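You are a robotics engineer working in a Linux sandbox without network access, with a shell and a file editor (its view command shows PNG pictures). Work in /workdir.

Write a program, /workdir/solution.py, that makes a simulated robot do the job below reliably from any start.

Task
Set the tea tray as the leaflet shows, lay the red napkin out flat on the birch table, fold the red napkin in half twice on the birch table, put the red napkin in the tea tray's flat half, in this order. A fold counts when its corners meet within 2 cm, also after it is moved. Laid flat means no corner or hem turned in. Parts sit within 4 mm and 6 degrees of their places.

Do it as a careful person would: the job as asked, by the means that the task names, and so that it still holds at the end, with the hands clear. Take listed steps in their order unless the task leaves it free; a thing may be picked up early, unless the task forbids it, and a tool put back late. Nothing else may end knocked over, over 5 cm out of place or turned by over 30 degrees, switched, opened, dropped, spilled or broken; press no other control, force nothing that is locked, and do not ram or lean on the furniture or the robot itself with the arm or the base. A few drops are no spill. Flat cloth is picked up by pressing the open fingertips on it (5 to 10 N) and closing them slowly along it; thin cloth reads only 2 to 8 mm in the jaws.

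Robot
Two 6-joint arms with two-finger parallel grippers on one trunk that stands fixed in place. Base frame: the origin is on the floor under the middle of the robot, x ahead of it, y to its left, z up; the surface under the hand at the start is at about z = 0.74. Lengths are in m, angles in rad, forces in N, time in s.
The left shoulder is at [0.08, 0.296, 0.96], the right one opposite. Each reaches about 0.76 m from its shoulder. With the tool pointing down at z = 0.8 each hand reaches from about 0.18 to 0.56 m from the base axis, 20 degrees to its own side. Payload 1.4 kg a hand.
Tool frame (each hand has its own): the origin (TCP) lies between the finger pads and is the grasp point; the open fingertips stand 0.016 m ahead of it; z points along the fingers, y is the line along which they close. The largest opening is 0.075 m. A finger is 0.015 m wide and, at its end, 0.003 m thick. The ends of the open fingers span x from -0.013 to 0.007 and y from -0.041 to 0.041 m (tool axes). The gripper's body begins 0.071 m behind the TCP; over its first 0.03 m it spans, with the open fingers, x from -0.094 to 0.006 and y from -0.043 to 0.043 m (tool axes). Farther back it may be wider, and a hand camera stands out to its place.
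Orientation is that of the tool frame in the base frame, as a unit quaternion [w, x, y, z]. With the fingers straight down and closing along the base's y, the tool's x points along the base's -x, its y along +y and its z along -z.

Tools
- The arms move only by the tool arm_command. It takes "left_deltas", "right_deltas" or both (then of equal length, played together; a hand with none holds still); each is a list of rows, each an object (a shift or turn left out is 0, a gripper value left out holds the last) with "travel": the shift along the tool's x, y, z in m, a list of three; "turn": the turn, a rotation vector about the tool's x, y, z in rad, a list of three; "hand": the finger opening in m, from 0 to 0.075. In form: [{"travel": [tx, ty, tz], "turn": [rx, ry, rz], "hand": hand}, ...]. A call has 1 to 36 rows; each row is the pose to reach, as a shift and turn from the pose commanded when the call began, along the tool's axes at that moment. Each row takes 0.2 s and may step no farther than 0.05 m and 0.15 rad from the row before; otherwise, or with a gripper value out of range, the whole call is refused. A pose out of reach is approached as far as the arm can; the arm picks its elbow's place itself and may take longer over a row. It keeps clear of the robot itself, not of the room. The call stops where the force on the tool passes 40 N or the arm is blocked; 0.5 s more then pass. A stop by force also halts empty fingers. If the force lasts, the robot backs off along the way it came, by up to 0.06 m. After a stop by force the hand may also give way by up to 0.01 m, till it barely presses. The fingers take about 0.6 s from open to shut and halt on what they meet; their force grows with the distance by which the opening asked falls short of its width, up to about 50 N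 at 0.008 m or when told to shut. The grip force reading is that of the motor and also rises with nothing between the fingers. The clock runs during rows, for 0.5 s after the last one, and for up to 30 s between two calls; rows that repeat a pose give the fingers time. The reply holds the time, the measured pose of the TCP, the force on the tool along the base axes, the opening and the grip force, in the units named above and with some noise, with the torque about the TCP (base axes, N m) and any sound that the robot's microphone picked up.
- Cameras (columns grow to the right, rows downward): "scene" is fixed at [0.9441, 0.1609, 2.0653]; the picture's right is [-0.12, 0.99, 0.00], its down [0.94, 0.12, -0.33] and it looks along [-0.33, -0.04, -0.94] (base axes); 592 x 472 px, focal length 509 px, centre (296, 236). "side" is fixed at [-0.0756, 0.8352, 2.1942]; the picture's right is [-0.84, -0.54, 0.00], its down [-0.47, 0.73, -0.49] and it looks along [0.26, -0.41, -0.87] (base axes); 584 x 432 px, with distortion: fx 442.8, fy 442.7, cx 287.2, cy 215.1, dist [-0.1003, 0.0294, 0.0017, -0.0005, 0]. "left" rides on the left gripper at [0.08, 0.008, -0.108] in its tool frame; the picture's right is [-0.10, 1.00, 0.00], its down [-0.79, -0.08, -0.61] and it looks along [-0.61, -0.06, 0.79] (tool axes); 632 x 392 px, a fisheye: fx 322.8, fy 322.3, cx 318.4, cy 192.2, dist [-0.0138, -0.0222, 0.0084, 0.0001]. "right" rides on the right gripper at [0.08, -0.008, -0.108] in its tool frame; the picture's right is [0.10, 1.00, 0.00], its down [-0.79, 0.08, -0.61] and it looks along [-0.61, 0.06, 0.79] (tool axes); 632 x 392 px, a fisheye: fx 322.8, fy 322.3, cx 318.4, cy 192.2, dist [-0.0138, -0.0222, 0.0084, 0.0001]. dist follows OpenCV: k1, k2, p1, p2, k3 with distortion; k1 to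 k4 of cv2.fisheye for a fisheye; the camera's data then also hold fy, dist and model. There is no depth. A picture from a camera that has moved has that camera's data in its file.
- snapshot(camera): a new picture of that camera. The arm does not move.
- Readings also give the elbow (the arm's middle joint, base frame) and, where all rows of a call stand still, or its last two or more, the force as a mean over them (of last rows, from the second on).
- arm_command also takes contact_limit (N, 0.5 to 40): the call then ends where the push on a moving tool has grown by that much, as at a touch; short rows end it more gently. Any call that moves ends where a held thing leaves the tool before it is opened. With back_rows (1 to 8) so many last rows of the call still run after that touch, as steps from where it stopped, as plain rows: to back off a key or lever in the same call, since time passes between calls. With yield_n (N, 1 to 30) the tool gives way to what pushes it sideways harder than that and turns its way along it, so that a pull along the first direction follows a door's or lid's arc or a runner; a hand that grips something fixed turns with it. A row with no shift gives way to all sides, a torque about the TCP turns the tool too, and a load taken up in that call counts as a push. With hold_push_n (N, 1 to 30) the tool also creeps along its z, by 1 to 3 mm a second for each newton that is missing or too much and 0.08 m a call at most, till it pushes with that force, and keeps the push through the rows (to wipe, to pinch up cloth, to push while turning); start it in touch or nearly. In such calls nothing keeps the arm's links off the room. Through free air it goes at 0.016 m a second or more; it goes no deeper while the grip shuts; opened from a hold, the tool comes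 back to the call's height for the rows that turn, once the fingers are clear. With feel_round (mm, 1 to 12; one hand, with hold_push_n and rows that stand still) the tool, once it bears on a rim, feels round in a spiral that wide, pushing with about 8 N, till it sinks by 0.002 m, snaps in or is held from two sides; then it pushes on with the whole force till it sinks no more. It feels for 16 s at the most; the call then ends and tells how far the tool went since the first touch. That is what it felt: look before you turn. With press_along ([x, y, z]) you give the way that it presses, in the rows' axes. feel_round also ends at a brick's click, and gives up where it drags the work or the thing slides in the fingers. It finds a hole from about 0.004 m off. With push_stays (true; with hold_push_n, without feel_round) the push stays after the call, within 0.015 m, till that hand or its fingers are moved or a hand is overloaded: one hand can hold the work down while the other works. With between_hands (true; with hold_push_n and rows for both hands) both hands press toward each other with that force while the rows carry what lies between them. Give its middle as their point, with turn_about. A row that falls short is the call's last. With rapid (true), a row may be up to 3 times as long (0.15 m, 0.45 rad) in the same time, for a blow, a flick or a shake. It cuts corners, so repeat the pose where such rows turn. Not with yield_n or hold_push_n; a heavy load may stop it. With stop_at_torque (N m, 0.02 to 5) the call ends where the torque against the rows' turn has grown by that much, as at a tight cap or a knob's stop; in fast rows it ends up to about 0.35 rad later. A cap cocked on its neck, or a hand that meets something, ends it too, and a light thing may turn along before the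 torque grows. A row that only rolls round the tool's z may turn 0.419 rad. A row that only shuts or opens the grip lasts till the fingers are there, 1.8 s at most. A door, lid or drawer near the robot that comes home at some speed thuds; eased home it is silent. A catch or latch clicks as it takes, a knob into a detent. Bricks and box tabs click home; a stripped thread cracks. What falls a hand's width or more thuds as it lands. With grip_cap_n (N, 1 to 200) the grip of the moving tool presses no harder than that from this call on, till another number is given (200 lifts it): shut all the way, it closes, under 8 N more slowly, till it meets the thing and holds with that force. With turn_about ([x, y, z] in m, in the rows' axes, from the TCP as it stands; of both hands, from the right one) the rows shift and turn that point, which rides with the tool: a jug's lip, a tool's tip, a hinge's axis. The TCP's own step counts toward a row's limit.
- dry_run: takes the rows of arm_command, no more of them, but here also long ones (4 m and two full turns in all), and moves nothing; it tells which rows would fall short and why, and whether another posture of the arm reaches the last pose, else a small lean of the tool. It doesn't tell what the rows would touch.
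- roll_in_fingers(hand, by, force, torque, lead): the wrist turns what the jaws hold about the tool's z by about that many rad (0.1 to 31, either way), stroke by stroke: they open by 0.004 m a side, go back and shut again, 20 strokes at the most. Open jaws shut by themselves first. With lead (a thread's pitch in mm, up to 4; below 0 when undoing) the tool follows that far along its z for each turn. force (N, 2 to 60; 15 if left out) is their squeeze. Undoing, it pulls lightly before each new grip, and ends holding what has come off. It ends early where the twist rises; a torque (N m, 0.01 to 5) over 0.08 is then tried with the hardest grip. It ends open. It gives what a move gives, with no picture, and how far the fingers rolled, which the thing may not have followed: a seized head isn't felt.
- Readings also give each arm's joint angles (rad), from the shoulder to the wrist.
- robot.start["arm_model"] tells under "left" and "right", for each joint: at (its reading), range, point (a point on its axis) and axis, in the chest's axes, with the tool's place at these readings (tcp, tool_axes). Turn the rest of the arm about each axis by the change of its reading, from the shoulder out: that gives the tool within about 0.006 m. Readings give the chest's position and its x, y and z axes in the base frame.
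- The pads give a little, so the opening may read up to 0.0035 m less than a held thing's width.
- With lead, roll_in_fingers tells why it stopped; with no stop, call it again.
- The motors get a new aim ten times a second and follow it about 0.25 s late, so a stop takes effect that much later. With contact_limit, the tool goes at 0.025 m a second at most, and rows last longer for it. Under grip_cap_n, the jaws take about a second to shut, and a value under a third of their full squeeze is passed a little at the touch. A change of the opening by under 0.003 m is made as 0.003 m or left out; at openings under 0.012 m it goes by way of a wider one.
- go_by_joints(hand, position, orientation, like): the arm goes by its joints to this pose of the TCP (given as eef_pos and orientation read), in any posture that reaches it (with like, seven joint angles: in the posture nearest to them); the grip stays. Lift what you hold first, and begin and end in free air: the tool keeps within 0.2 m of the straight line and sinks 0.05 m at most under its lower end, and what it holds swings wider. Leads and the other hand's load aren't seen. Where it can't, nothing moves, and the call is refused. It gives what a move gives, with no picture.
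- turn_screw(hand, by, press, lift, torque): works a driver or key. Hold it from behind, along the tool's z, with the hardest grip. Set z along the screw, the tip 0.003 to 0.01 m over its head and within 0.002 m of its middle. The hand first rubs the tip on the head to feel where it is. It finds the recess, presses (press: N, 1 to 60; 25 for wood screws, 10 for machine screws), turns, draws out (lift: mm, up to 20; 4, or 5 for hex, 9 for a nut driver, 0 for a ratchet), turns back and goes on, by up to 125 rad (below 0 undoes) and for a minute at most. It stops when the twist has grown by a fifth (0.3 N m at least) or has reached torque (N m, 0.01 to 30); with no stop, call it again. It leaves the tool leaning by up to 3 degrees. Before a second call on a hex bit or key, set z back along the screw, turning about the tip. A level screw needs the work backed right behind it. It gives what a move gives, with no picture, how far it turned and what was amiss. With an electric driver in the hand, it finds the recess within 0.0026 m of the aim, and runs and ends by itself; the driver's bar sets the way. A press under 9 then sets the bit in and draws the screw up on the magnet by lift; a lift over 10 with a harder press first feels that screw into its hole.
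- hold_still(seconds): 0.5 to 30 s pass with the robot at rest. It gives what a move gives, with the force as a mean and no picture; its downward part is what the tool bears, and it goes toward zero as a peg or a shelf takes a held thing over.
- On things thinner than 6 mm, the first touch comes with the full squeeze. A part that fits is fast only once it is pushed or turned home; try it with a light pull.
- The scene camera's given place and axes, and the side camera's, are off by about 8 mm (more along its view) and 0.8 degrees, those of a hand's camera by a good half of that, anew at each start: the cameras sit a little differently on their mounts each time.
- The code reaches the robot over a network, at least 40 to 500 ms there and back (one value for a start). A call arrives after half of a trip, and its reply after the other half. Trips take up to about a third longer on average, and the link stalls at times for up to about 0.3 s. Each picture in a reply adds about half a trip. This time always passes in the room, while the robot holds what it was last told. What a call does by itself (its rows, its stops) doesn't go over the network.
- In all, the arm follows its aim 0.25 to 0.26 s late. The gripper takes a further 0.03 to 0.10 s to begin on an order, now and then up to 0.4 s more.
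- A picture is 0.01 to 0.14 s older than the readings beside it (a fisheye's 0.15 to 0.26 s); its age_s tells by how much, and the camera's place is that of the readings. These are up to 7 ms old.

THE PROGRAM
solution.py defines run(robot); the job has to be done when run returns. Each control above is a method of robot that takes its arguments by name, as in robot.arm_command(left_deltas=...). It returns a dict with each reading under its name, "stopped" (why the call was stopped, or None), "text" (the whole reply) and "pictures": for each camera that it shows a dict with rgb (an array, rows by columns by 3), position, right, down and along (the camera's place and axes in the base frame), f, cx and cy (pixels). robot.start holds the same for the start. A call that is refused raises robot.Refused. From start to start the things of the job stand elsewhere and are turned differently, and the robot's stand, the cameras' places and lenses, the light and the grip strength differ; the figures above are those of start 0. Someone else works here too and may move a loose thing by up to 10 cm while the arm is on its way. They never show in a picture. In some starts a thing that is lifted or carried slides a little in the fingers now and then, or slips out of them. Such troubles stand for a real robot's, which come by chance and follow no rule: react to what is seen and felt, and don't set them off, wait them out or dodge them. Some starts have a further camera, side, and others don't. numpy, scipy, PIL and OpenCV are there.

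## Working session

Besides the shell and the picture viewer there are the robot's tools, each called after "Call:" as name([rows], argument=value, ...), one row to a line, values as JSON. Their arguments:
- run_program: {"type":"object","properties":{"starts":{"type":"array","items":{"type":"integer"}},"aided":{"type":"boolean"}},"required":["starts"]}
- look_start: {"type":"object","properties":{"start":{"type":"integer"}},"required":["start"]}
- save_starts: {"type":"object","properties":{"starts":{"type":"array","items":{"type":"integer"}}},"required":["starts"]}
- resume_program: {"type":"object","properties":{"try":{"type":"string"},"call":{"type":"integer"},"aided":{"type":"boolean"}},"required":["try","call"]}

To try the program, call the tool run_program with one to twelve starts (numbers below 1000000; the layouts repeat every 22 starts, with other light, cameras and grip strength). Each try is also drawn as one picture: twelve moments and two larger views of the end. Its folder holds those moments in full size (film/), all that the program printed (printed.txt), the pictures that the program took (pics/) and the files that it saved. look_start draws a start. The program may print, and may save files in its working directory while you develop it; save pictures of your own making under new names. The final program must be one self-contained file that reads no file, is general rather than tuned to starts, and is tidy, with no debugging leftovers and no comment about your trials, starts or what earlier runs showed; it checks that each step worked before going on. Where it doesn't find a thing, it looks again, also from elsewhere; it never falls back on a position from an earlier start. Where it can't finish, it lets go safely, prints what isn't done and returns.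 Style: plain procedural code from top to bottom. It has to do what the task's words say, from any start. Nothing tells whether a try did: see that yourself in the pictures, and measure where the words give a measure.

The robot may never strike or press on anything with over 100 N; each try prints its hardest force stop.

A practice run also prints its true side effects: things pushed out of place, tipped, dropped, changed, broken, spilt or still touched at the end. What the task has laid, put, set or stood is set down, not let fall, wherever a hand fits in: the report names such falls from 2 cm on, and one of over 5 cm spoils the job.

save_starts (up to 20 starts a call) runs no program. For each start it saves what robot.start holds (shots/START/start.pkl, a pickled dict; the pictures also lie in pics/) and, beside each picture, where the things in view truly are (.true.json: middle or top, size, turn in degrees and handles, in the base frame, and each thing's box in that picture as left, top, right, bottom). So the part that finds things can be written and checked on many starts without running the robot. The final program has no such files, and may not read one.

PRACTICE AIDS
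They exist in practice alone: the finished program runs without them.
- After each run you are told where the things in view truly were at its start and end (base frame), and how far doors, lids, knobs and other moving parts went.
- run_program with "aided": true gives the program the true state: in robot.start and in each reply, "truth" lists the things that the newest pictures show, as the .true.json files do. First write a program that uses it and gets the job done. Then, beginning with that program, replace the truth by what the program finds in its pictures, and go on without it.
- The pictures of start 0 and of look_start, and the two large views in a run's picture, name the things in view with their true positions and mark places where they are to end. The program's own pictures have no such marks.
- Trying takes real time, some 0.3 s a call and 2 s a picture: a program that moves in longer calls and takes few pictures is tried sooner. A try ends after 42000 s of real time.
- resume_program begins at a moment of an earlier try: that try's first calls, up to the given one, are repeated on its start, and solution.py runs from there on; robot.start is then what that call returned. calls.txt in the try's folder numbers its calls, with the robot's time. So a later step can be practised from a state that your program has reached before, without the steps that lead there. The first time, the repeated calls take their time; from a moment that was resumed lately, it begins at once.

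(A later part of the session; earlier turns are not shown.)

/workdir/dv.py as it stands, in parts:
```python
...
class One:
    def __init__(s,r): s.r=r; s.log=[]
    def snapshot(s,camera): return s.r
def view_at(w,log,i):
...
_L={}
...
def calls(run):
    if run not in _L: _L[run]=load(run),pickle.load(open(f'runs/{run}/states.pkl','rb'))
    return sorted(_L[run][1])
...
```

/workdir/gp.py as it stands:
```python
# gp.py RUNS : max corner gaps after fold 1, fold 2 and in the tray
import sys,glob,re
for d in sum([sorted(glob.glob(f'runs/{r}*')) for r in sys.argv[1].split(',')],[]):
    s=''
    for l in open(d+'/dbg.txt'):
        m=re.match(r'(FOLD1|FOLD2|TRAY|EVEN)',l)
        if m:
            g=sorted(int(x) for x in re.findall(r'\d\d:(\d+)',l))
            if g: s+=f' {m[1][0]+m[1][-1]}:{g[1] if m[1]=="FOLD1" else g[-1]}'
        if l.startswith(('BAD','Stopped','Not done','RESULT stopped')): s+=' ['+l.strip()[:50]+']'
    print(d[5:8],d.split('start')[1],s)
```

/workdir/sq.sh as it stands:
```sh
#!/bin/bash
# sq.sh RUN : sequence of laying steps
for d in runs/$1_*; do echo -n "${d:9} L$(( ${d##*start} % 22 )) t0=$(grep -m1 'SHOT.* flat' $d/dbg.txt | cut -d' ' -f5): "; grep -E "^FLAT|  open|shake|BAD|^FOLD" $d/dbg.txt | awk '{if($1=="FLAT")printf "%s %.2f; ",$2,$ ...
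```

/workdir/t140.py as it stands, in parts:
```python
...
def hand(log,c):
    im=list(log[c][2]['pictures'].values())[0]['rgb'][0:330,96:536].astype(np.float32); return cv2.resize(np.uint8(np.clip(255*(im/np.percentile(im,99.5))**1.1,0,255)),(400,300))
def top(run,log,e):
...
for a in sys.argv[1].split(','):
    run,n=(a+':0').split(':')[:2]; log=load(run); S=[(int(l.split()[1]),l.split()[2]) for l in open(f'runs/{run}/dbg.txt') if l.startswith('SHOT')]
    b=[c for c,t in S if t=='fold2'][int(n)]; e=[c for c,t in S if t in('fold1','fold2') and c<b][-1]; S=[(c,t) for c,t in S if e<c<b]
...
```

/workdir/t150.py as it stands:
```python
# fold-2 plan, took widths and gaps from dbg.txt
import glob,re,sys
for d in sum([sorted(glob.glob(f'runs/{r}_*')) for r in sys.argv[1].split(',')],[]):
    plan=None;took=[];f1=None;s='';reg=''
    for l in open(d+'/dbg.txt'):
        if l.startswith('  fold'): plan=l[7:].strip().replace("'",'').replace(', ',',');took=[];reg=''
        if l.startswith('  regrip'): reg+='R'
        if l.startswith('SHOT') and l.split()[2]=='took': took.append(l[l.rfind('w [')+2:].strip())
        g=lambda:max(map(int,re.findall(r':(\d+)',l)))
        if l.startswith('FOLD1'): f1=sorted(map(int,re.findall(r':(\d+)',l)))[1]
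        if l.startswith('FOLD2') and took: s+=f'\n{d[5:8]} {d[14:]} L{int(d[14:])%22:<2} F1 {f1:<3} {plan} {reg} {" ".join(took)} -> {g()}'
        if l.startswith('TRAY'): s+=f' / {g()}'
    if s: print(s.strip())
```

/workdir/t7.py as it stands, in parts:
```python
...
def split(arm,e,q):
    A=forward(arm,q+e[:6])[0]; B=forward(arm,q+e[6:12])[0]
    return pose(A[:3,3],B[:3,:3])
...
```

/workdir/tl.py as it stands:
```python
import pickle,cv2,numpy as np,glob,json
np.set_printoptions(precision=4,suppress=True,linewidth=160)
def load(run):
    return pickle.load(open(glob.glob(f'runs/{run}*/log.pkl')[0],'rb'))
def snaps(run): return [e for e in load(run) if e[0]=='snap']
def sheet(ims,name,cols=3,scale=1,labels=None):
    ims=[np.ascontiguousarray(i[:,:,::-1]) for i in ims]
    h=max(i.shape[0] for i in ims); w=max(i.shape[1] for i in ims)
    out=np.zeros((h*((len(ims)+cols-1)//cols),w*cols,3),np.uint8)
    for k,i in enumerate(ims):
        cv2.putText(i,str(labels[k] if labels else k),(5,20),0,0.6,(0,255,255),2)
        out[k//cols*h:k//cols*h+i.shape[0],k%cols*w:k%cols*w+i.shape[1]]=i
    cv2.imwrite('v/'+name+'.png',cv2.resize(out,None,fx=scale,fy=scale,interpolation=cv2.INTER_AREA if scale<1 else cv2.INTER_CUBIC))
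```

```bash
cd /workdir && cp -r src src_bak28 && python3 gp.py 149 2>&1 | cut -c1-200; python3 t150.py 149 2>&1 | cut -c1-220; ./sq.sh 149 2>&1 | cut -c1-220
```

```text
149 517  F1:13 F2:11 TY:20
149 519  F1:15 F2:27 TY:30
149 523  F1:9 F2:17 TY:15
149 524  F1:15 F2:23 TY:17
149 528  F1:11 F2:18 TY:19
149 529  F1:11 F2:9 TY:12
149 530  F1:9 F2:14 TY:15
149 531  F1:12 F2:15 TY:15
149 532  F1:14 F2:14 TY:13
149 533  F1:9 F2:23 TY:22
149 534  F1:4 F2:5 TY:8
149 536  F1:7 F2:7 TY:7
149 517 L11 F1 13  0.4 {l: [(-56,40),(-90,41)],r: [(-236,40),(90,24)]}  [22, 40] -> 11 / 20
149 519 L13 F1 15  0.45 {l: [(-57,40),(-90,41)],r: [(-237,40),(90,24)]}  [20, 26] -> 27 / 30
149 523 L17 F1 9   0.21 {l: [(-59,40),(-90,41)],r: [(-239,40),(90,24)]}  [21, 27] -> 17 / 15
149 524 L18 F1 15  0.13 {l: [(-62,35),(-90,36)],r: [(-242,40),(90,24)]}  [23, 107] [23, 93] [23, 96] [23, 84] [23, 26] -> 23 / 17
149 528 L0  F1 11  0.38 {l: [(-61,40),(-90,41)],r: [(-241,40),(90,24)]}  [22, 27] -> 18 / 19
149 529 L1  F1 11  0.48 {l: [(-57,40),(-90,41)],r: [(-237,40),(90,24)]}  [22, 29] -> 9 / 12
149 530 L2  F1 9   0.38 {l: [(-72,40),(-90,41)],r: [(-252,40),(90,24)]}  [22, 26] -> 14 / 15
149 531 L3  F1 12  0.38 {l: [(-59,40),(-90,41)],r: [(-239,40),(90,24)]}  [20, 28] -> 15 / 15
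149 532 L4  F1 14  0.54 {l: [(-58,40),(-90,41)],r: [(-238,40),(90,24)]}  [21, 30] -> 14 / 13
149 533 L5  F1 9   0.41 {l: [(-58,40),(-90,41)],r: [(-238,40),(90,24)]}  [23, 96] [23, 92] [23, 99] [23, 36] -> 23 / 22
149 534 L6  F1 4   0.48 {l: [(-60,40),(-90,41)],r: [(-240,40),(90,24)]}  [20, 27] -> 5 / 8
149 536 L8  F1 7   0.46 {l: [(-75,40),(-90,41)],r: [(-255,40),(90,24)]}  [20, 27] -> 7 / 7
start517 L11 t0=675:  .36; spread .64; comb .70; lay .70; dip 1.00; draw 1.00; FOLD1; FOLD2; 
start519 L13 t0=573:  .35; spread .64; comb .94; turn .81; comb .94; push .84; dip .99; FOLD1; FOLD2; 
start523 L17 t0=639:  .27; spread .52; comb .72; draw .76; lay .62; dip 1.00; draw .99; FOLD1; FOLD2; 
start524 L18 t0=621:  .27; spread .40; comb .52; draw .87; draw .87; miss .86; comb .92; push .82; dip 1.00; FOLD1; FOLD2; 
start528 L0 t0=639:  .32; spread .47; comb .60; miss .61; comb .72; miss .70; comb .84; miss .86; draw .90; turn .57; comb .75; lay .76; dip 1.00; stroke 1.01; FOLD1; FOLD2; 
start529 L1 t0=542:  .34; spread .43; comb .60; draw .70; miss .68; comb .76; lay .57; dip 1.00; draw .99; FOLD1; FOLD2; 
start530 L2 t0=602:  .34; spread .64; comb .78; lay .69; dip .98; FOLD1; FOLD2; 
start531 L3 t0=615:  .32; spread .81; comb .77; lay .71; dip .99; FOLD1; FOLD2; 
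start532 L4 t0=844:  .34; spread .69; comb .70; lay .72; dip .99; FOLD1; FOLD2; 
start533 L5 t0=583:  .36; spread .54; comb .62; lay .70; dip .98; draw .98; FOLD1; FOLD2; 
start534 L6 t0=758:  .31; spread .63; comb .89; draw .90; turn .72; comb .91; draw .98; push .87; dip .99; FOLD1; FOLD2; 
start536 L8 t0=670:  .32; spread .69; comb .66; lay .68; dip 1.00; draw .99; FOLD1; FOLD2; 
```

```bash
cd /workdir && python3 t136.py 149 2>&1 | cut -c1-220; cat t136.py | head -30
```

```text
149 517 3021 F1 far  -6   6 near   1  12 | fo   3  -4 , -1  -7 ,  0   0 g11 | tr   1  -1 , -1 -18 , -3  -2 g20
149 519 0132 F1 far   3 -12 near  -4  -7 | fo   6 -24 , -4   1 , -3   2 g28 | tr   9 -24 , -7  -1 , -6   2 g30
149 523 3021 F1 far  -3   3 near   1   9 | fo   2 -11 , -6   1 , -4   5 g17 | tr   5  -8 , -7  -3 , -7   2 g16
149 524 3021 F1 far -12   9 near  -1  13 | fo  -4  -2 ,  2 -20 ,  4   3 g23 | tr   2  -1 ,  3 -16 ,  1   1 g17
149 528 0132 F1 far   1  -8 near  -1  -8 | fo  -1 -11 , -6   7 , -5   5 g19 | tr   2 -11 , -8   5 , -7   6 g19
149 529 3021 F1 far  -7   6 near  -1  10 | fo   1  -4 , -1  -5 ,  0   1 g9 | tr   3  -5 ,  2 -10 , -0  -1 g12
149 530 3021 F1 far   0   2 near  -0   7 | fo   2  -2 , -9   2 , -5   6 g15 | tr   3  -1 ,-10  -2 , -7   5 g16
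149 531 3021 F1 far  -6   7 near  -3  11 | fo   2  -8 ,  4 -11 ,  3  -1 g15 | tr   4  -4 ,  1 -12 ,  1  -1 g15
149 532 3021 F1 far -10   6 near  -2  12 | fo  -2  -3 ,  2 -11 , -0   2 g14 | tr  -1  -2 , -4 -10 , -3   1 g13
149 533 3021 F1 far  -4   7 near   2   9 | fo   6 -12 ,  5 -11 , -4   9 g23 | tr   4 -12 , -7 -18 , -7   4 g22
149 534 2310 F1 far  -3   2 near   3   3 | fo  -1  -3 , -0   2 , -3   2 g5 | tr   1  -3 , -5  -6 , -5   1 g8
149 536 3021 F1 far  -7   2 near   1   6 | fo  -4  -4 , -1  -3 ,  0   0 g8 | tr   1  -3 , -3  -2 , -2  -0 g7
mean  -4   2  -0   6   1  -7  -1  -5  -1   3   3  -6  -4  -8  -4   1
std    4   6   2   7   3   6   4   7   3   3   2   6   4   7   3   2
# per-layer corner offsets (mm) after fold 1, fold 2, tray. cached in corn.pkl
from dv import *
import sys,dv,os
C=pickle.load(open('corn.pkl','rb')) if os.path.exists('corn.pkl') else {}
A=[]
for d in sum([sorted(glob.glob(f'runs/{r}*')) for r in sys.argv[1].split(',')],[]):
    run=d[5:]
    if run not in C:
        S=[(int(l.split()[1]),l.split()[2],float(l.split()[6])) for l in open(d+'/dbg.txt') if l.startswith('SHOT') and 'sides' in l]; out=[]
        if any(t=='fold1' or t=='fold2' for c,t,o in S):
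            for c,t,o in S:
                w=state(run,c); T=alltruth(dv._L[run][0][:40]); n=w['robot'].truth['red napkin']
                p=apply(on_table(w['places']['table'])@inverse(on_table(np.r_[T['birch table']['top'][:2],0])),n['own_corners'])
                out.append((t,o,p,[hand_pose(w,h) for h in HANDS],w.get('trail')))
        C[run]=out; dv._L.clear()
    S=C[run]; tags=[s[0] for s in S]
    if 'fold1' not in tags or 'flat' not in tags: continue
    k=tags.index('fold1'); flat=[s for s in S[:k] if s[0]=='flat'][-1][2]; _,_,p,_,tr=S[k]; al=turned(tr,np.pi/2)
    far=np.argsort(-p[:,:2]@al); o=[]
    for pair in (far[:2],far[2:]): o+=list(pair[np.argsort(flat[pair,0])])   # far-bottom, far-top, near-bottom, near-top
    F=lambda v:' '.join('%3.0f'%x for x in np.ravel(v)*1000)
    B=np.array([tr,al]).T; row=[(p[o[1]]-p[o[0]])[:2]@B,(p[o[3]]-p[o[2]])[:2]@B]
    s=f'{run[:3]} {run[9:]} {"".join(map(str,o))} F1 far {F(row[0])} near {F(row[1])}'
    for tag in ('fold2','tray'):
        q=[x for x in S if x[0]==tag and x[1]<.42]
        if not q: continue
        _,_,p,_,t2=q[-1]
        if tag=='tray': t2=toward(np.pi)
        B=np.array([turned(t2,np.pi/2),t2]).T; r=[(p[i]-p[o[0]])[:2]@B for i in (o[1],o[3],o[2])]; row+=r
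        s+=f' | {tag[:2]} '+' ,'.join(F(x) for x in r)+f' g{cdist(p,p).max()*1000:.0f}'
```

```bash
cd /workdir && cat src/h_fold.py
```

```text
# ---------------------------------------------------------------- folding

BITE = 0.018                               # a pleat reaches this far up between the fingers
HANG = SIDE / 2 - BITE                     # how far the hems hang below the fingertips
HEM_INSET = 0.011                          # a fold's crease is pinched this far from its end
RIDGE = 0.061                              # for the second fold, the first crease's middle is lifted this high
DRAG = 0.016                               # and drawn this far away from the hems;
RIDGE_INSET = 0.039                        # the ridge is taken this far from them,
RIDGE_OPENING = 0.068                      # from this opening,
RIDGE_SLOPE = 18 * DEG                     # where it falls by this much
RIDGE_BITE = 0.038                         # and reaches this far up between the fingers
TWO_LAYERS = 0.0017                        # a pleat of two layers reads thicker than this,
TWO_PLEATS = 0.0029                        # two such pleats side by side thicker than this,
WHOLE_RIDGE = 0.0023                       # their ridge thicker than this,
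JAMMED = 0.005                             # and one whose top stands crosswise in the fingers thicker than this
SPREAD = 0.006                             # the hands part by this much to keep the ridge taut


def lifted_to(far, early=0):
    """Steps that lift cloth by its crease and carry it to `far` from where it is to end; it has come the share `early`
    of that way as it leaves the table."""
    shares, rises = (0, early, 0.25, 0.5, 0.75, 1), (0.4, 0.8, 1, 1, 1, 1)
    return [(share, share * far, rise * (HANG + 0.035)) for share, rise in zip(shares, rises)]


def first_fold_places(w):
    """Ways to lay the first fold: the crease is drawn toward the robot's left, and some way on so that no hem stays
    rolled under. Each is (worth, the crease's middle, the direction across it, steps)."""
    descent = np.array([(1, 1, 1), (1, 0.76, 0.84), (1, 0.5, 0.58), (1, 0.25, 0.28), (1, 0.09, 0.06), (1, 0, 0)])
    places = []
    for ahead, aside, across in grid((0.08, 0.02), (0.09, 0.03), (15 * DEG, 15 * DEG)) + (0.16, -0.25, -60 * DEG):
        middle = table_spot(w, ahead, aside)
        things, edges = free_room(w, rim_of(middle + 0.04 * toward(across), across, (SIDE / 4 + 0.04, SIDE / 2)))
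        if things > 0.005 and edges > -0.07:
            line = {"left": middle - (SIDE / 4 - 0.011) * toward(across),
                    "right": middle + (SIDE / 4 - RIDGE_INSET) * toward(across)}
            _, _, marks, faults = ridge_grips(w, line)
            worth = 2.2 * np.max(np.where(marks > 0, marks, -1) - faults)
            worth += 0.5 * aside - 5 * max(0, 0.025 - things) - 3 * max(0, 0.01 - edges)
            places += [(worth + 6 * far, middle - (SIDE / 4 - BITE) * toward(across), across,
                        lifted_to(far) + list(descent * (1, far, HANG))) for far in (0.2, 0.24)]
    return places


def crease_frame(middle, across, level=0.0, tip_over=0.0):
    """The frame of a held crease: x across it, y along it to the left hand; `tip_over` points the fingers back."""
    return pose(np.r_[middle, TABLE_Z + level], rot(across * UP) @ rot((0, tip_over, 0)))


def frame_of(line):
    return crease_frame((line["left"] + line["right"]) / 2, bearing(line["left"] - line["right"]) - np.pi / 2)


def ridge_grips(w, line):
    """Each hand's ways to take the second crease, leaning away from the other; the right one then swings to bring the
    ridge level. Returns the poses that take it, those that hold it (in its frame), and each pair's mark and fault."""
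    reach, taking, holding, faults = np.linalg.norm(line["left"] - line["right"]) / 2, {}, {}, []
    for hand, side, shares, spread in (("left", 1, [0], 0), ("right", -1, [1, 0.5, 0], SPREAD)):
        ways = [(lean * DEG, share, flip) for lean in (20, 25, 30, 35, 40, 44, 48) for share in shares for flip in (1, -1)]
        before, holding[hand] = (np.array([fingertips((0, side * (reach + held * spread)), -side * flip * np.pi / 2,
                                                      flip * (lean - held * share * RIDGE_SLOPE), -TABLE_Z)
                                           for lean, share, flip in ways]) for held in (0, 1))
        taking[hand] = frame_of(line) @ before
        faults.append([0.5 * abs(lean - 40 * DEG) + shares[0] * (1 + 0.35 * (flip < 0)) - share for lean, share, flip in ways])
    marks = [np.minimum.outer(*(pose_marks(w, hand, taking[hand]) for hand in HANDS)), apart_marks(w, taking),
             apart_marks(w, {hand: frame_of(line) @ holding[hand] for hand in HANDS})]
    return taking, holding, np.min(marks, 0), np.add.outer(*faults)


def second_fold_ways(w, first):
    """Ways to carry the second crease from its `first` frame: it is drawn up over the table's near edge, which sweeps
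    all four layers back. Each is a worth and the frames on the way."""
    ways, start = [], bearing(first[:2, 0])
    for ahead, aside, across in grid((0.03, 0.015), (0.06, 0.03), (15 * DEG, 15 * DEG)) + (0.15, -0.24, 15 * DEG):
        crease = table_spot(w, ahead, aside)
        things, edges = free_room(w, rim_of(crease - (SIDE / 4 - BITE) * toward(across), across, (SIDE / 4, SIDE / 4)))
        behind = min(0.045 + SIDE / 4 * np.sin(across), table_spot(w, 0, aside)[0] - PLATE[0] - 0.022)
        far = (ahead + behind) / np.cos(across)
        if things > 0.01 and behind > 0.02 + SIDE / 4 * np.sin(across):
            worth = 2 * aside - across - 10 * max(0, 0.005 - edges) - 5 * max(0, 0.04 - things)
            corner = crease + turned((0.01, 0.055), across)
            worth += np.clip(taking_mark(w, {"left": corner}, across + 135 * DEG), -1.5, 0.4)
            steps = lifted_to(far, 0.1) + [(1, far, HANG - 0.03), (1, far / 2 + 0.01, HANG / 2)]
            steps += [(1, 0.02, 0.028), (1, 0, 0.008)]
            for hanging, lying in np.array([(10, 10), (25, 10), (40, 10), (25, 25), (40, 25), (-5, -5)]) * DEG:
                frames = [crease_frame(first[:2, 3] + share * (crease - first[:2, 3]) - back * toward(across),
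                                       start + share * wrapped(across - start), up,
                                       share * lying + back / far * (hanging - lying)) for share, back, up in steps]
                ways.append((worth - 0.5 * abs(lying - 10 * DEG) - 0.2 * abs(hanging - lying), np.array(frames)))
    return sorted(ways, key=lambda way: -way[0])


def middle_line(middles, first, inset):
    """The hands' spots on the line from the middle of a side to the middle of the opposite one."""
    left, right = middles[first], middles[first - 2]
    along = unit(left - right)
    return {"left": left - inset[0] * along, "right": right + inset[1] * along}


def trail_of(route):
    """The direction in which cloth trails at the end of a route."""
    return unit(tip_of(route[-2])[:2] - tip_of(route[-1])[:2])


def lay_crease(w, routes, lag=0):
    """Lay a held crease down with both halves trailing, and let go."""
    carry(w, routes, 0.1, lag)
    w["trail"] = trail_of(routes["left"])
    shot(w, "laid", HANDS)  #DBG
    let_down(w, HANDS)
    withdraw(w, HANDS, 0.015)


def plan_first_fold(w, middles):
    """The best way to fold the napkin by two of its hems' middles, twisting it only if need be: a mark and the routes."""
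    places, best = first_fold_places(w), (0, None)
    for stiffness, first in product((12, 3), range(4)):
        spots = middle_line(middles, first, (HEM_INSET, HEM_INSET))
        along, fault = spots["left"] - spots["right"], int(stiffness < 12)
        closing, reach = bearing(along) - np.pi / 2, np.linalg.norm(along) / 2
        choices = [(worth - fault, crease_spots(middle, across, reach), {hand: across for hand in HANDS},
                    wrapped(across - closing), toward(across), tipped(across, 35 * DEG), steps)
                   for worth, middle, across, steps in places if worth - fault + 1 > best[0]]
        plan = plan_carry(w, spots, {hand: closing for hand in HANDS}, choices, (30, 30, stiffness, 2))
        best = max(best, plan, key=lambda plan: plan[0])
    return best


def make_handy(w, red, outline):
    """Slide and turn the flat napkin to where it is easiest to fold."""
    middle, square = table_spot(w, SIDE / 2 + 0.012, MIDDLE + 0.045), toward(np.arange(4) * np.pi / 2) * SIDE / 2
    angle = max(w["places"]["table"][2] + np.array([0, 8, 14]) * DEG,
                key=lambda angle: plan_first_fold(w, middle + turned(square, angle))[0])
    shift_napkin(w, red, outline, middle, wrapped(angle - bearing(sides_of(four_corners(outline))[0]), np.pi / 2))


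def first_fold(w, red, outline):
    """Fold the flat napkin by the middles of two opposite hems. True if it was lifted."""
    for _ in range(3):
        mark, routes = plan_first_fold(w, side_middles(outline))
        print("  fold", round(mark, 2), routes and describe(routes))  #DBG
        if routes:
            taken = take_cloth(w, red, routes, 8, smooth=True, eased=True)
            if taken:
                lay_crease(w, routes, 0.012)
            return taken
        make_handy(w, red, outline)
        red, outline = see_napkin(w)
        if not is_flat(outline, True):
            break
    return False


def see_folded(w):
    """The map of the folded napkin and its outline, with the corners that hang over the table's near edge filled in."""
    red, outline = see_napkin(w)
    seen = outline[table_coords(w, outline)[:, 0] > 0.006]
    corners = four_corners(seen)
    corners = np.roll(corners, -table_coords(w, corners)[:, 0].argmin(), 0)
    ahead = table_coords(w, corners)[:, 0]
    if len(seen) < len(outline) and (ahead[0] < -0.008 or ahead[1::2].min() < 0.014):
        for index in np.flatnonzero(ahead[1::2] < 0.014) * 2 + 1:
            side = corners[index] - corners[2]
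            corners[index] = corners[2] + unit(side) * max(np.linalg.norm(side), SIDE / (1 + (np.linalg.norm(side) < 0.2)))
        corners[0] = corners[1] + corners[3] - corners[2]
        whole = evenly_spaced(corners[[0, 1, 2, 3, 0]])
        points = np.vstack([seen, whole[table_coords(w, whole)[:, 0] <= 0.006]])
        outline = evenly_spaced(points[np.argsort(bearing(points - points.mean(0)))])
    return red, outline


def creased_side(w, outline):
    """Which side of the folded napkin is the crease that the hands last held."""
    middles = side_middles(outline)
    return np.argmin(unit(middles - middles.mean(0)) @ w["trail"])


def plan_second_fold(w, line, least=0):
    """The best way to take the second crease at the hands' spots and to lay it down: a mark and the routes.

    If there is none with marks over `least`, a tighter one is taken.
    """
    (taking, holding, grip_marks, faults), best = ridge_grips(w, line), (-np.inf, None)
    for worth, frames in second_fold_ways(w, frame_of(line)):
        if worth + 0.5 <= best[0]:
            break
        poses = {hand: frames @ holding[hand][:, None] for hand in HANDS}
        poses["right"][:, :-2, 2, 3] -= RIDGE_BITE - BITE
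        poses["right"][:, -2:, :2, 3] -= (RIDGE_BITE - BITE) * unit(frames[-1, :2, 0])
        marks = [pose_marks(w, hand, poses[hand].reshape(-1, 4, 4)).reshape(-1, len(frames)).min(1) for hand in HANDS]
        marks = np.minimum(np.minimum.outer(*marks), grip_marks)
        worths = worth + np.where(marks > least, np.minimum(marks, 0.5) + 3 * np.minimum(marks, 0), -np.inf) - faults
        for step in range(len(frames)):
            if worths.max() > best[0]:
                worths[apart_marks(w, {hand: poses[hand][:, step] for hand in HANDS}) < -0.25] = -np.inf
        if worths.max() > best[0]:
            picks = np.unravel_index(worths.argmax(), worths.shape)
            best = (worths.max(), {hand: [taking[hand][pick], *poses[hand][pick]] for hand, pick in zip(HANDS, picks)})
    return best if best[1] or least else plan_second_fold(w, line, -1)


def regrip(w, hand, by):
    """Loosen the fingers round a standing pleat, move them along it and shut them again."""
    set_grip(w, hand, 0.014)
    move(w, hand, shifted(aim(w, hand), by), speed=0.03, rest=1)
    for _ in range(2):
        set_grip(w, hand, 0, 1)
    print("  regrip", opening(w, hand))  #DBG


def close_on_ridge(w, ridge):
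    """Shut the right hand on the ridge. If its top stands crosswise and keeps the fingers apart, so that the inner layer
    would drop out, shut them again from a slant, which tips it over."""
    tip, outward = tip_of(ridge), bearing(w["trail"]) + np.pi / 2
    for slant in np.array([0, 20, 35, 10]) * DEG:
        if slant:
            set_grip(w, "right", 0.04, 4)
        frame = pose(tip + 0.015 * slant * UP, rot(tipped(outward, slant))) @ shifted(ridge, -tip)
        move(w, "right", frame, speed=0.03, rest=2)
        for width in (0.022, 0.01, 0, 0):
            play(w, {"right": [frame]}, {"right": width})
        shot(w, "took", ["right"])  #DBG
        if opening(w, "right") < JAMMED:
            return


def take_ridge(w, left, right):
    """Lift the crease with the left hand and close the right one on the ridge; if it doesn't hold both layers, draw the
    ridge up farther and try again. `left` and `right` are the hands' poses on the flat cloth. True if it is held."""
    along = unit(tip_of(right) - tip_of(left))
    for more in (0, 0.012, 0.024):
        move(w, "left", shifted(left, (RIDGE + more / 3) * UP + (0.008 - DRAG - more) * along), speed=0.05, rest=2)
        shot(w, "ridge", ["right"])  #DBG
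        ridge = shifted(right, 0.007 * UP - (0.008 + DRAG + more) * along)
        move(w, "right", shifted(ridge, 0.03 * UP + 0.01 * along), shifted(ridge, 0.004 * UP), speed=0.05)
        set_grip(w, "right", 0.045)
        settle(w, ["right"])
        close_on_ridge(w, ridge)
        if WHOLE_RIDGE < opening(w, "right") < JAMMED + 0.001:
            return True
        if not has_cloth(w, "right"):
            break
        set_grip(w, "right", RIDGE_OPENING, 4)
        move(w, "right", shifted(ridge, 0.04 * UP + 0.02 * along), speed=0.05)
    return False


def put_crease_back(w, pressed, along):
    """Lower the lifted crease, far enough from the hems for the cloth to lie flat, and spread its pleat again."""
    withdraw(w, ["right"])
    frame, width = pressed["left"]
    unpinch(w, {"left": (shifted(frame, ((tip_of(aim(w, "left")) - tip_of(frame)) @ along - 0.016) * along), width)})
    withdraw(w, ["left"])


def second_fold(w, red, outline, inset, choosy):
    """Fold the halved napkin across. Fingers pressed on its open side would take up the top layer only, so the left
    hand takes a pleat in the middle of the crease, `inset` from it, and lifts it; the right one takes the ridge that
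    this raises in both layers. If `choosy`, a double pleat is let go again.

    True if the left hand closed on nothing.
    """
    line = middle_line(side_middles(outline), creased_side(w, outline), (inset, RIDGE_INSET))
    mark, routes = plan_second_fold(w, line)
    print("  fold", round(mark, 2), routes and describe(routes))  #DBG
    targets = routes and hover(w, {hand: route[0] for hand, route in routes.items()}, red, PINCH, True)
    if not targets:
        return False
    left, right = (targets[hand] for hand in HANDS)
    along = unit(tip_of(right) - tip_of(left))
    move(w, "right", shifted(right, 0.06 * UP + 0.03 * along), speed=0.08, grip=RIDGE_OPENING)
    pressed = pinch(w, {"left": left}, 9)
    for _ in range(2):
        if has_cloth(w, "left") and opening(w, "left") < TWO_LAYERS:
            regrip(w, "left", -0.007 * along - 0.001 * UP)
            left = shifted(left, -0.007 * along)
    missed = not has_cloth(w, "left")
    if missed or opening(w, "left") > TWO_PLEATS and choosy:
        unpinch(w, pressed)
        withdraw(w, HANDS)
        return missed
    if take_ridge(w, left, right):
        spare = apart(left, targets["left"])[0]
        routes["left"] = [shifted(own, spare * unit(tip_of(own) - tip_of(other))) for own, other in zip(*routes.values())]
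        lay_crease(w, routes)
    else:
        put_crease_back(w, pressed, along)
    return False


# ---------------------------------------------------------------- putting the napkin in the tray

CORNER_INSET = 0.013                       # the folded napkin is taken this far from its closed corner
INTO_TRAY = [(0, 0, 0.035), (0.3, 0.08, 0.07), (1, 0.27, 0.07), (1, 0.2, 0.07), (1, 0.1, 0.05), (1, 0.03, 0.02), (1, 0, 0)]


def tray_places(w, inward):
    """Ways to draw the folded napkin by its closed corner over the tray's near right corner into the flat half."""
    tray = w["places"]["tray"]
    trail, places = tray[2] - 135 * DEG, []
    for margin in (0.024, 0.031, 0.038, 0.044, 0.05, 0.056):
        corner = apply(on_table(tray), (TRAY_INSIDE[0] - margin, INSERT_EDGE - min(margin, 0.038), 0))[:2]
        for tilt in np.array([0, 15, 23, 30, 36]) * DEG:
            places.append((-20 * margin - 0.3 * tilt, {"left": corner + CORNER_INSET * toward(trail)},
                           {"left": trail + np.pi / 2}, wrapped(trail - inward), toward(trail),
                           tipped(trail + np.pi / 2, tilt), INTO_TRAY))
    return places


def closed_corner(w, corners):
    """Which corner of the twice folded napkin is the middle of the cloth."""
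    return np.argmin(unit(corners - corners.mean(0)) @ turned(w["trail"], np.pi / 4))


def plan_to_tray(w, corner, inward):
    """The best way to draw the napkin into the tray by a corner, taken askew only if need be: a mark and the route."""
    dislikes = 0.3 * (np.cos(TURNS) < 0) + 1.5 * np.maximum(LEANS * np.sign(np.cos(TURNS)) - 10 * DEG, 0)
    best = (-np.inf, None)
    for strictness, fault in ((8, 0), (2, 0.3), (0.5, 1.5)):
        if best[0] < 0.1 - fault:
            mark, routes = plan_carry(w, {"left": corner + CORNER_INSET * toward(inward)}, {"left": inward + np.pi / 2},
                                      tray_places(w, inward), (strictness, 0, 0.4 * strictness, 0.05),
                                      TRAY_FLOOR + 0.005, min(strictness / 2, 1) * dislikes)
            best = max(best, (mark - fault, routes), key=lambda plan: plan[0])
    return best


def draw_into_tray(w, red, outline):
    """Squeeze the folded napkin's closed corner, which holds all four layers, and draw it into the tray."""
    corners = four_corners(outline)
    closed = closed_corner(w, corners)
    mark, routes = plan_to_tray(w, corners[closed], bearing(corners[closed - 2] - corners[closed]))
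    print("  to tray", round(mark, 2), routes and describe(routes))  #DBG
    if routes and take_cloth(w, red, routes, 5, OPEN, True):
        shot(w, "taken", ["left"])  #DBG
        carry(w, routes, 0.08)
        shot(w, "laid", ["left"])  #DBG
        withdraw(w, ["left"], 0.035)
```

```bash
cd /workdir && python3 t140.py 149_start519 0.8 2>&1 | tail -5; grep -n "fold1" -A 40 runs/149_start519/dbg.txt | grep -v "look " | cut -c1-170 | head -50
```

```text
351:SHOT 599 fold1 t 908 open 0.52 top 15 sides [15, 312, 8, 317] diag [324, 305] z [1, 9, 1, 1] w [748, 751]
352-FOLD1 10:15 20:324 21:311 30:317 31:304 32:7 [152. 320. 152. 311.] 8 0.498
353:CHECKPOINT fold1_599 call 599 t 908.2
354-  fold 0.45 {'l': [(-57, 40), (-90, 41)], 'r': [(-237, 40), (90, 24)]}
355-  fresh red 0.0
357-  cloth shift left [ 2. -0.] 0.98
359-  cloth shift right [-0.  2.] 0.99
360-  !! 614 935.2 ['right hand out of reach, approached as far as the arm can: row 2 (row 2: joint 4, 6 at its end (1 is at the shoulder); short by 0.008 m and 0.0 rad)'
361-  above {'l': array([-0.2,  0.2,  9.8])}
362-  press {'l': (array([ 1.2,  1.7, -1.4]), 7.3, 0.2)}
363-  press {'l': (array([ 0.9,  0.1, -2.2]), 10.4, 0.3)}
364-  press {'l': (array([ 1.2, -0.8, -2.4]), 10.7, 0.3)}
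365-  pinch {'l': (0.002, array([ 3.8, -0.8,  2.3]))}
366-SHOT 628 ridge t 954 open 0.4 top 80 sides [15, 252, 7, 259] diag [265, 246] z [1, 9, 1, 1] w [20, 679]
367-SHOT 637 took t 970 open 0.32 top 82 sides [10, 191, 1, 196] diag [196, 190] z [1, 9, 1, 1] w [20, 26]
368-SHOT 639 hang t 975 open 0.09 top 200 sides [41, 67, 22, 14] diag [35, 51] z [44, 71, 50, 44] w [20, 26]
369-SHOT 642 laid t 980 open 0.21 top 64 sides [25, 27, 1, 4] diag [4, 27] z [1, 1, 2, 1] w [23, 26]
370-  let down [np.float64(0.04), np.float64(0.04)]
371-SHOT 655 fold2 t 998 open 0.27 top 22 sides [25, 27, 2, 4] diag [4, 28] z [1, 1, 2, 1] w [751, 751]
372-FOLD2 10:24 20:4 21:26 30:3 31:27 32:1 [168. 151. 149. 156.] 10 0.25
373-CHECKPOINT fold2_655 call 655 t 998.1
374-  tray [ 0.     -0.0006  0.0061] 0.835820895522388
376-    seated? [ 0.8 -0.4 -0.1] 3.9 0.91 ([0.621, 0.346, 0.791], 0)
377-    seated? [ 1.7  0.6 -1.8] 0.1 0.84 ([0.516, 0.389, 0.835], 0)
379-    seated? [-0.4  0.4  0.3] 0.2 0.83 ([0.62, 0.425, 0.775], 0)
380-  to tray 0.09 {'l': [(51, 10), (46, 42)]}
381-  fresh red 0.0
383-  cloth shift left [10. -0.] 0.98
384-  above {'l': array([ 0.9,  0.7, 11.6])}
385-  press {'l': (array([-2.4,  2.8, -0.2]), 5.9, 0.8)}
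386-  press {'l': (array([-2.7,  2.1, -0.6]), 8.9, 0.9)}
387-  press {'l': (array([-2.5,  2.3, -0.7]), 10.6, 0.7)}
388-  !! 686 1047.9 ['stopped in row 1 (left hand): the held thing left the tool; the commanded pose is now the measured one']
389-  pinch {'l': (0.002, array([-0.7,  0.4,  0.6]))}
390-SHOT 691 taken t 1057 open 0.26 top 24 sides [25, 29, 1, 5] diag [6, 28] z [1, 1, 2, 1] w [20, 751]
391-SHOT 693 hang t 1061 open 0.22 top 92 sides [25, 30, 3, 6] diag [7, 29] z [1, 1, 5, 2] w [20, 751]
392-SHOT 695 laid t 1066 open 0.26 top 29 sides [26, 30, 2, 6] diag [7, 30] z [6, 6, 7, 6] w [20, 751]
393-SHOT 703 tray t 1078 open 0.27 top 25 sides [26, 28, 3, 6] diag [7, 30] z [6, 6, 7, 6] w [751, 751]
```

View /workdir/v/a.png

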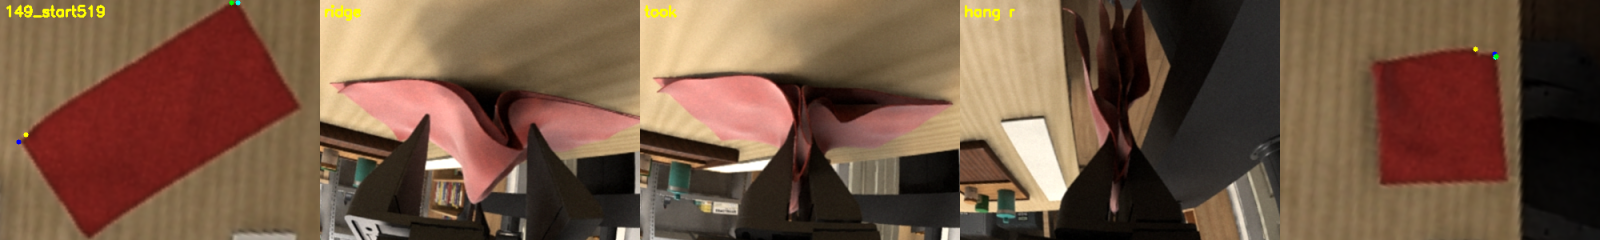

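```bash
cd /workdir && cat t140.py | head -30; cat > t185.py <<'E'
from dv import *
import sys,dv
ims=[]
for run in sys.argv[1].split(','):
    S=[(int(l.split()[1]),l.split()[2],l) for l in open(f'runs/{run}/dbg.txt') if l.startswith('SHOT')]
    calls(run); log=dv._L[run][0]
    for c,t,l in S:
        if t in ('ridge','took'):
            for k in range(c-2,c+3):
                if log[k][0]=='snapshot' and log[k][1]['camera']=='right':
                    im=log[k][2]['pictures']['right']['rgb']
                    if im.ndim==1: im=cv2.imdecode(im,1)
                    im=np.ascontiguousarray(im[40:392,60:600]); cv2.putText(im,run[-3:]+t+l.split(' w ')[1].strip(),(5,20),0,.7,(255,255,0),2); ims.append(cv2.resize(im,None,fx=.7,fy=.7,interpolation=cv2.INTER_AREA)); break
    dv._L.clear()
n=int(sys.argv[2])
while len(ims)%n: ims.append(ims[0]*0)
cv2.imwrite('v/a.png',np.vstack([np.hstack(ims[i:i+n]) for i in range(0,len(ims),n)])[:,:,::-1])
E
python3 t185.py 149_start524,149_start533 4
```

```text
# t140.py RUN_startK[:n],... scale : fold-2 sequence per case (n-th fold 2): top view of half, ridge, took, hang l/r, top view after
from dv import *
import sys,dv
ims=[];L=[]
def hand(log,c):
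    im=list(log[c][2]['pictures'].values())[0]['rgb'][0:330,96:536].astype(np.float32); return cv2.resize(np.uint8(np.clip(255*(im/np.percentile(im,99.5))**1.1,0,255)),(400,300))
def top(run,log,e):
    w=state(run,e); v=view_at(w,log,e); T=v['truth']; tb=w['places']['table']
    p=apply(on_table(tb)@inverse(on_table(np.r_[T['birch table']['top'][:2],0])),T['red napkin']['own_corners'])
    m=napkin_outline(w,red_map(w,v)).mean(0); res=.001; xs=m[0]+np.arange(.2,-.2,-res)[:400]; ys=m[1]+np.arange(.15,-.15,-res)[:300]
    im=np.clip(top_view(v,v['rgb'],xs,ys,.004),0,255); im=np.uint8(255*(im/255)**1.5).copy()
    for i,q in enumerate(p): cv2.circle(im,(int((ys[0]-q[1])/res),int((xs[0]-q[0])/res)),3,[(0,0,255),(255,255,0),(0,255,255),(0,255,0)][i],-1)
    return np.rot90(im).copy()
for a in sys.argv[1].split(','):
    run,n=(a+':0').split(':')[:2]; log=load(run); S=[(int(l.split()[1]),l.split()[2]) for l in open(f'runs/{run}/dbg.txt') if l.startswith('SHOT')]
    b=[c for c,t in S if t=='fold2'][int(n)]; e=[c for c,t in S if t in('fold1','fold2') and c<b][-1]; S=[(c,t) for c,t in S if e<c<b]
    g=lambda tag,k=0:[c for c,t in S if t==tag][k]
    ims+=[top(run,log,e),hand(log,g('ridge')),hand(log,g('took')),hand(log,g('hang')+1),top(run,log,b)]; L+=[a,'ridge','took','hang r','']
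    dv._L.clear()
sheet(ims,'a',5,float(sys.argv[2]),L)
```

View /workdir/v/a.png

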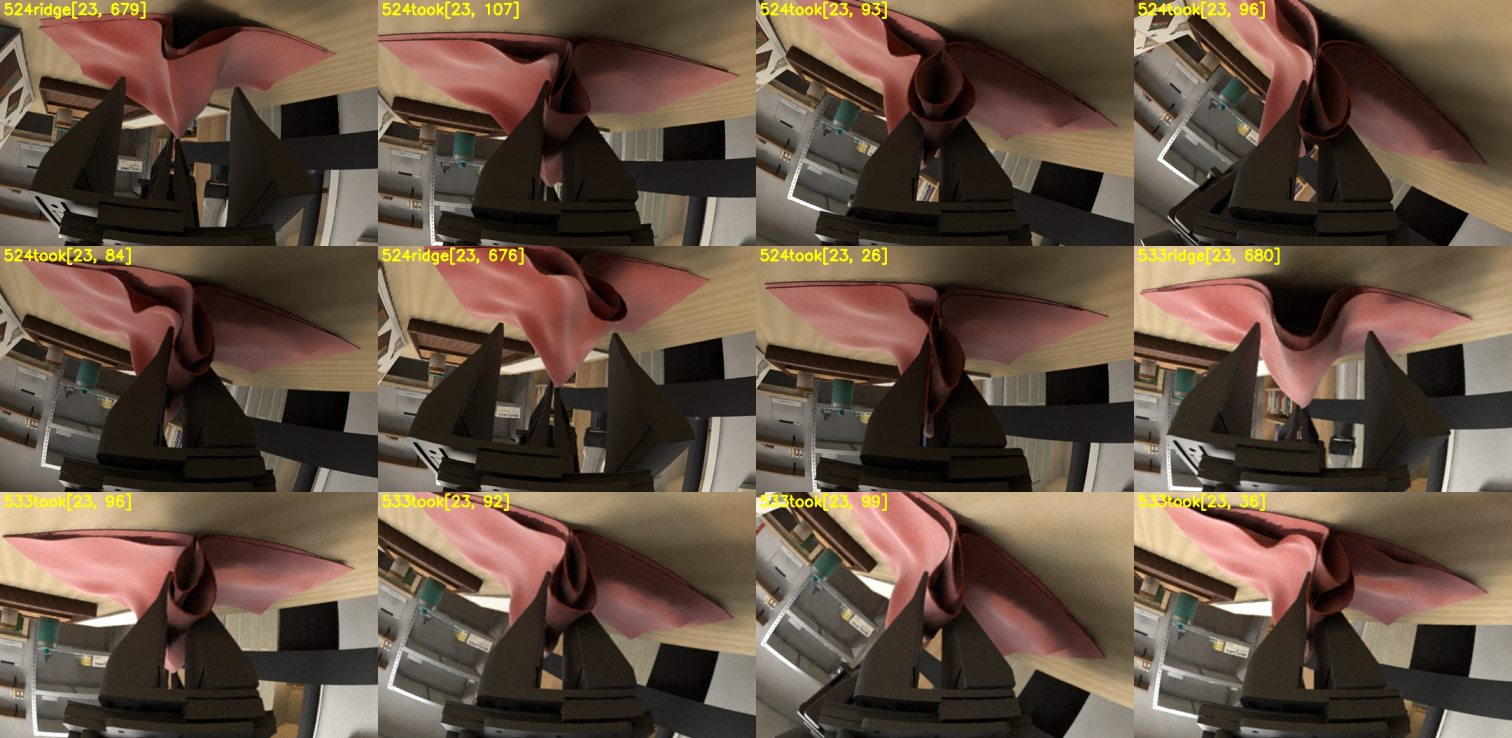

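```bash
cd /workdir && (python3 t150.py 141,142,145,146,148 2>&1 | cut -c1-140 > /tmp/a.txt; python3 t136.py 141,142,145,146,148 2>&1 | cut -c1-120 > /tmp/b.txt); python3 - <<'E'
import re
A={tuple(l.split()[:2]):l.strip() for l in reversed(open('/tmp/a.txt').readlines())}
for l in open('/tmp/b.txt'):
    k=tuple(l.split()[:2]); a=A.get(k,'')
    print(l.split('| tr')[0].strip(), l.strip().split()[-1], a[a.find('r: ['):].replace('r: ','').split('->')[0][:70])
E
```

```text
141 396 3021 F1 far  -1   3 near  -2  11 | fo  -1  -8 ,  5 -12 ,  8  -3 g15 g16 [(-60,35),(-90,20)]}  [19, 89] [19, 65] [19, 61] 
141 398 3021 F1 far -13   6 near  -0  11 | fo  -4  -3 , 11 -21 ,  8  -4 g25 g21 [(-253,40),(90,24)]}  [20, 32] 
141 399 3021 F1 far  -5   5 near  -4  16 | fo   2  -6 ,  1 -12 ,  4   6 g20 g19 [(-241,40),(90,24)]}  [20, 30] 
141 400 3021 F1 far  -1   2 near  -1   9 | fo   1  -2 , -3  -2 ,  1   2 g8 g13 [(-239,40),(90,24)]}  [23, 27] 
141 401 3021 F1 far  -1   4 near   4   2 | fo   2  -1 , -1   4 , -1   1 g8 g15 [(-239,40),(90,24)]}  [23, 25] 
141 402 3021 F1 far  -3  -3 near  -2   6 | fo  -2  -4 , -4  -2 , -2   3 g8 g11 [(-238,35),(90,20)]}  [22, 34] 
141 403 0132 F1 far  12  -8 near  -1  -6 -6 
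141 404 3021 F1 far  -7  -3 near   1   6 | fo  -2  -2 , -7   3 , -2   4 g9 g12 [(-252,40),(90,24)]}  [22, 30] 
141 405 3021 F1 far  -7   3 near   4   8 | fo  -1  -8 , -5  -7 , -5  -1 g12 g14 [(-239,35),(90,20)]}  [21, 29] 
141 406 3021 F1 far  -8   2 near   1   0 | fo  -3  -3 ,  4  -7 ,  5 -10 g11 g9 [(-238,40),(90,24)]}  [23, 30] 
141 407 3021 F1 far -23  28 near   7  55 55 
142 408 3021 F1 far  -8   4 near  -3  10 | fo  -3   3 , -4   6 ,  0   6 g7 g7 [(-240,40),(90,24)]}  [23, 26] 
142 409 3021 F1 far  -9   2 near  -6  13 | fo  -4  -7 ,  5 -15 ,  8   1 g19 g21 [(-239,35),(90,20)]}  [21, 25] 
142 410 3021 F1 far   0   4 near  -1   7 | fo   1  -3 , -1   0 ,  7   4 g10 g8 [(-239,40),(90,24)]}  [21, 27] 
142 411 3021 F1 far -19   9 near   2  14 | fo  -7  -2 ,  7 -25 ,  4  -2 g27 g17 [(-241,40),(90,24)]}  [20, 110] [20, 46] 
142 412 3021 F1 far   0  -1 near  -4   6 | fo   3  -5 , -3   5 ,  4   7 g12 g9 [(-238,35),(90,20)]}  [20, 31] 
142 413 3021 F1 far  -1   6 near   1  10 | fo   2  -1 ,  1  -1 ,  2  -0 g5 g8 [(-57,35),(-90,20)]}  [20, 27] 
142 414 2310 F1 far   2  -2 near   1   3 | fo  -2  -2 , -1  -2 , -2   1 g3 g9 [(-241,40),(90,24)]}  [22, 28] 
142 415 3021 F1 far  20  13 near  17  16 | fo  40   3 , 63 -25 ,-37   2 g104 g104 [(-237,40),(90,24)]}  [19, 0] [19, 0] [19, 0] 
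142 416 3021 F1 far  -4   3 near  -1  10 | fo  98 -73 ,100 -89 , 10   4 g134 g134 [(-240,35),(90,20)]}  [22, 89] [22, 92] [22, 83] 
142 417 3021 F1 far -19   5 near  -0  14 | fo  -6  -4 ,  1 -13 , -0   1 g14 g7 [(-253,40),(90,24)]}  [22, 33] 
142 429 3021 F1 far  -3   2 near   3   7 | fo   3  -4 , -7   4 , -4   6 g15 g15 [(-240,40),(90,24)]}  [19, 34] 
145 462 3021 F1 far  -1  -0 near  -2  10 | fo  -3  -8 ,  3 -13 ,  4   1 g17 g16 [(-240,40),(90,24)]}  [21, 28] 
145 463 3021 F1 far  -3  -1 near  -0   6 | fo   1  -7 ,  5  -1 ,  7   2 g11 g16 [(-240,35),(90,20)]}  [19, 24] 
145 464 3021 F1 far  -0  16 near   9  22 | fo  -4   7 , -5   8 , -5   0 g10 g9 [(-62,35),(-90,20)]}  [22, 67] 
145 465 3021 F1 far  -2   3 near  -3  11 | fo   3 -17 ,  0  -7 ,  4   2 g19 g18 [(-241,40),(90,24)]}  [20, 25] 
145 466 3021 F1 far  -5   3 near  -4  13 | fo  -6  -4 ,  8  -8 , 13  -1 g19 g46 [(-239,35),(90,20)]}  [20, 35] 
145 467 3021 F1 far  -2   5 near   2   8 | fo   4  -4 ,  3   2 ,  4   3 g8 g23 [(-239,35),(90,20)]}  [21, 31] 
145 468 1203 F1 far  19   1 near   1   3 | fo   4   4 , -6   3 , -3  -3 g10 g9 [(-76,40),(-90,24)]}  [21, 30] 
145 469 3021 F1 far  -5   2 near  -5  13 | fo   5  -9 , 25 -20 , 25   0 g37 g37 [(-254,40),(-255,24)]}  [18, 26] 
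145 470 3021 F1 far  -2   2 near  -1   6 | fo 101 -59 ,108 -75 , 10   2 g131 g131 [(-45,25),(-90,19)]}  [22, 90] [22, 77] 
145 471 3021 F1 far  -2   3 near  -3  11 | fo   3  -3 ,  6 -12 ,  9  -0 g16 g15 [(-239,35),(90,20)]}  [21, 26] 
145 472 3021 F1 far   5  -3 near   4  -2 -2 [(-240,30),(90,16)]}  [22, 0] [22, 8] [22, 0] 
145 473 3021 F1 far  -4   3 near   1  10 10 
146 474 3021 F1 far  -5   3 near  -3  10 | fo  -0  -6 ,  6  -7 ,  7  -1 g10 g12 [(-237,35),(90,20)]}  [19, 26] 
146 476 3021 F1 far   0   1 near  -1   9 | fo   2  -4 , -5  -1 ,  0   3 g11 g11 [(-241,40),(90,24)]}  [23, 27] 
146 477 3021 F1 far  -3   2 near   2  12 | fo   3  -5 ,  9  -9 , 10  -2 g13 g13 [(-241,40),(90,24)]}  [22, 29] 
146 478 3021 F1 far  -2   0 near   1   5 | fo   8 -12 ,  0  -3 ,  0  -1 g14 g11 [(-238,40),(90,24)]}  [22, 29] 
146 480 3021 F1 far -19  -1 near  -1  10 | fo   6 -14 , -1 -12 , -4  10 g26 g21 [(-239,40),(90,24)]}  [22, 110] [22, 86] [22, 26] 
146 482 3021 F1 far   1   2 near  -4   7 | fo   2  -8 ,  6 -10 ,  8   1 g12 g12 [(-232,30),(90,16)]}  [21, 31] 
146 483 3021 F1 far -11   2 near  -3  11 | fo   5 -53 , 14  -6 , 19  -1 g54 g54 [(-239,35),(90,20)]}  [32, 43] 
146 490 3201 F1 far  -3   1 near  -1   1 | fo   5 -23 , 12 -15 , 14  -8 g24 g21 [(-236,35),(90,20)]}  [22, 27] 
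146 492 3021 F1 far   3  -2 near   1   4 | fo -14  14 ,-223  47 ,-231  52 g237 g237 [(-249,40),(90,24)]}  [19, 19] [19, 19] [19, 19] 
148 495 3021 F1 far  -8   6 near  -4  12 | fo   0  -5 , -5  -3 , -1   1 g10 g23 [(-237,40),(90,24)]}  [22, 32] 
148 497 3021 F1 far  -4   3 near  -2   8 | fo   8  -9 ,  6  -8 ,  6   1 g13 g25 [(-236,35),(90,20)]}  [19, 26] 
148 501 3021 F1 far   1  -2 near   2   3 | fo   1  -8 ,  2  -2 ,  1   2 g10 g18 [(-57,35),(-90,20)]}  [21, 25] 
148 503 3021 F1 far   2   3 near  -2   5 | fo   2  -5 , -1   1 ,  2   2 g8 g13 [(-240,40),(90,24)]}  [24, 28] 
148 505 2310 F1 far  -4   3 near   2   2 | fo  -4  -0 , -6   5 , -8   4 g9 g10 [(-238,40),(90,24)]}  [27, 32] 
148 507 3021 F1 far  -7   3 near  -4   8 | fo  -0  -7 , -2  -6 ,  2   1 g9 g10 [(-229,30),(90,16)]}  [20, 28] 
148 513 3021 F1 far -21  24 near  -8  23 23 
148 514 3021 F1 far  -4   1 near   4   6 | fo 138 -29 ,148 -40 , 55  19 g160 g160 [(-42,30),(-90,16)]}  [22, 90] [22, 83] [22, 90] [22, 67] 
148 516 3021 F1 far  -3   1 near   3   4 | fo  -1  -7 , -1   1 , -0   2 g9 g12 [(-239,40),(90,24)]}  [22, 25] 
mean  -4   3  -0   8   0  -5   1  -5   3   1   3  -3  -4  -7  -2   1 1 
std    6   3   3   4   4   5   5   8   5   4   3   4   8   8   7   5 5 
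```

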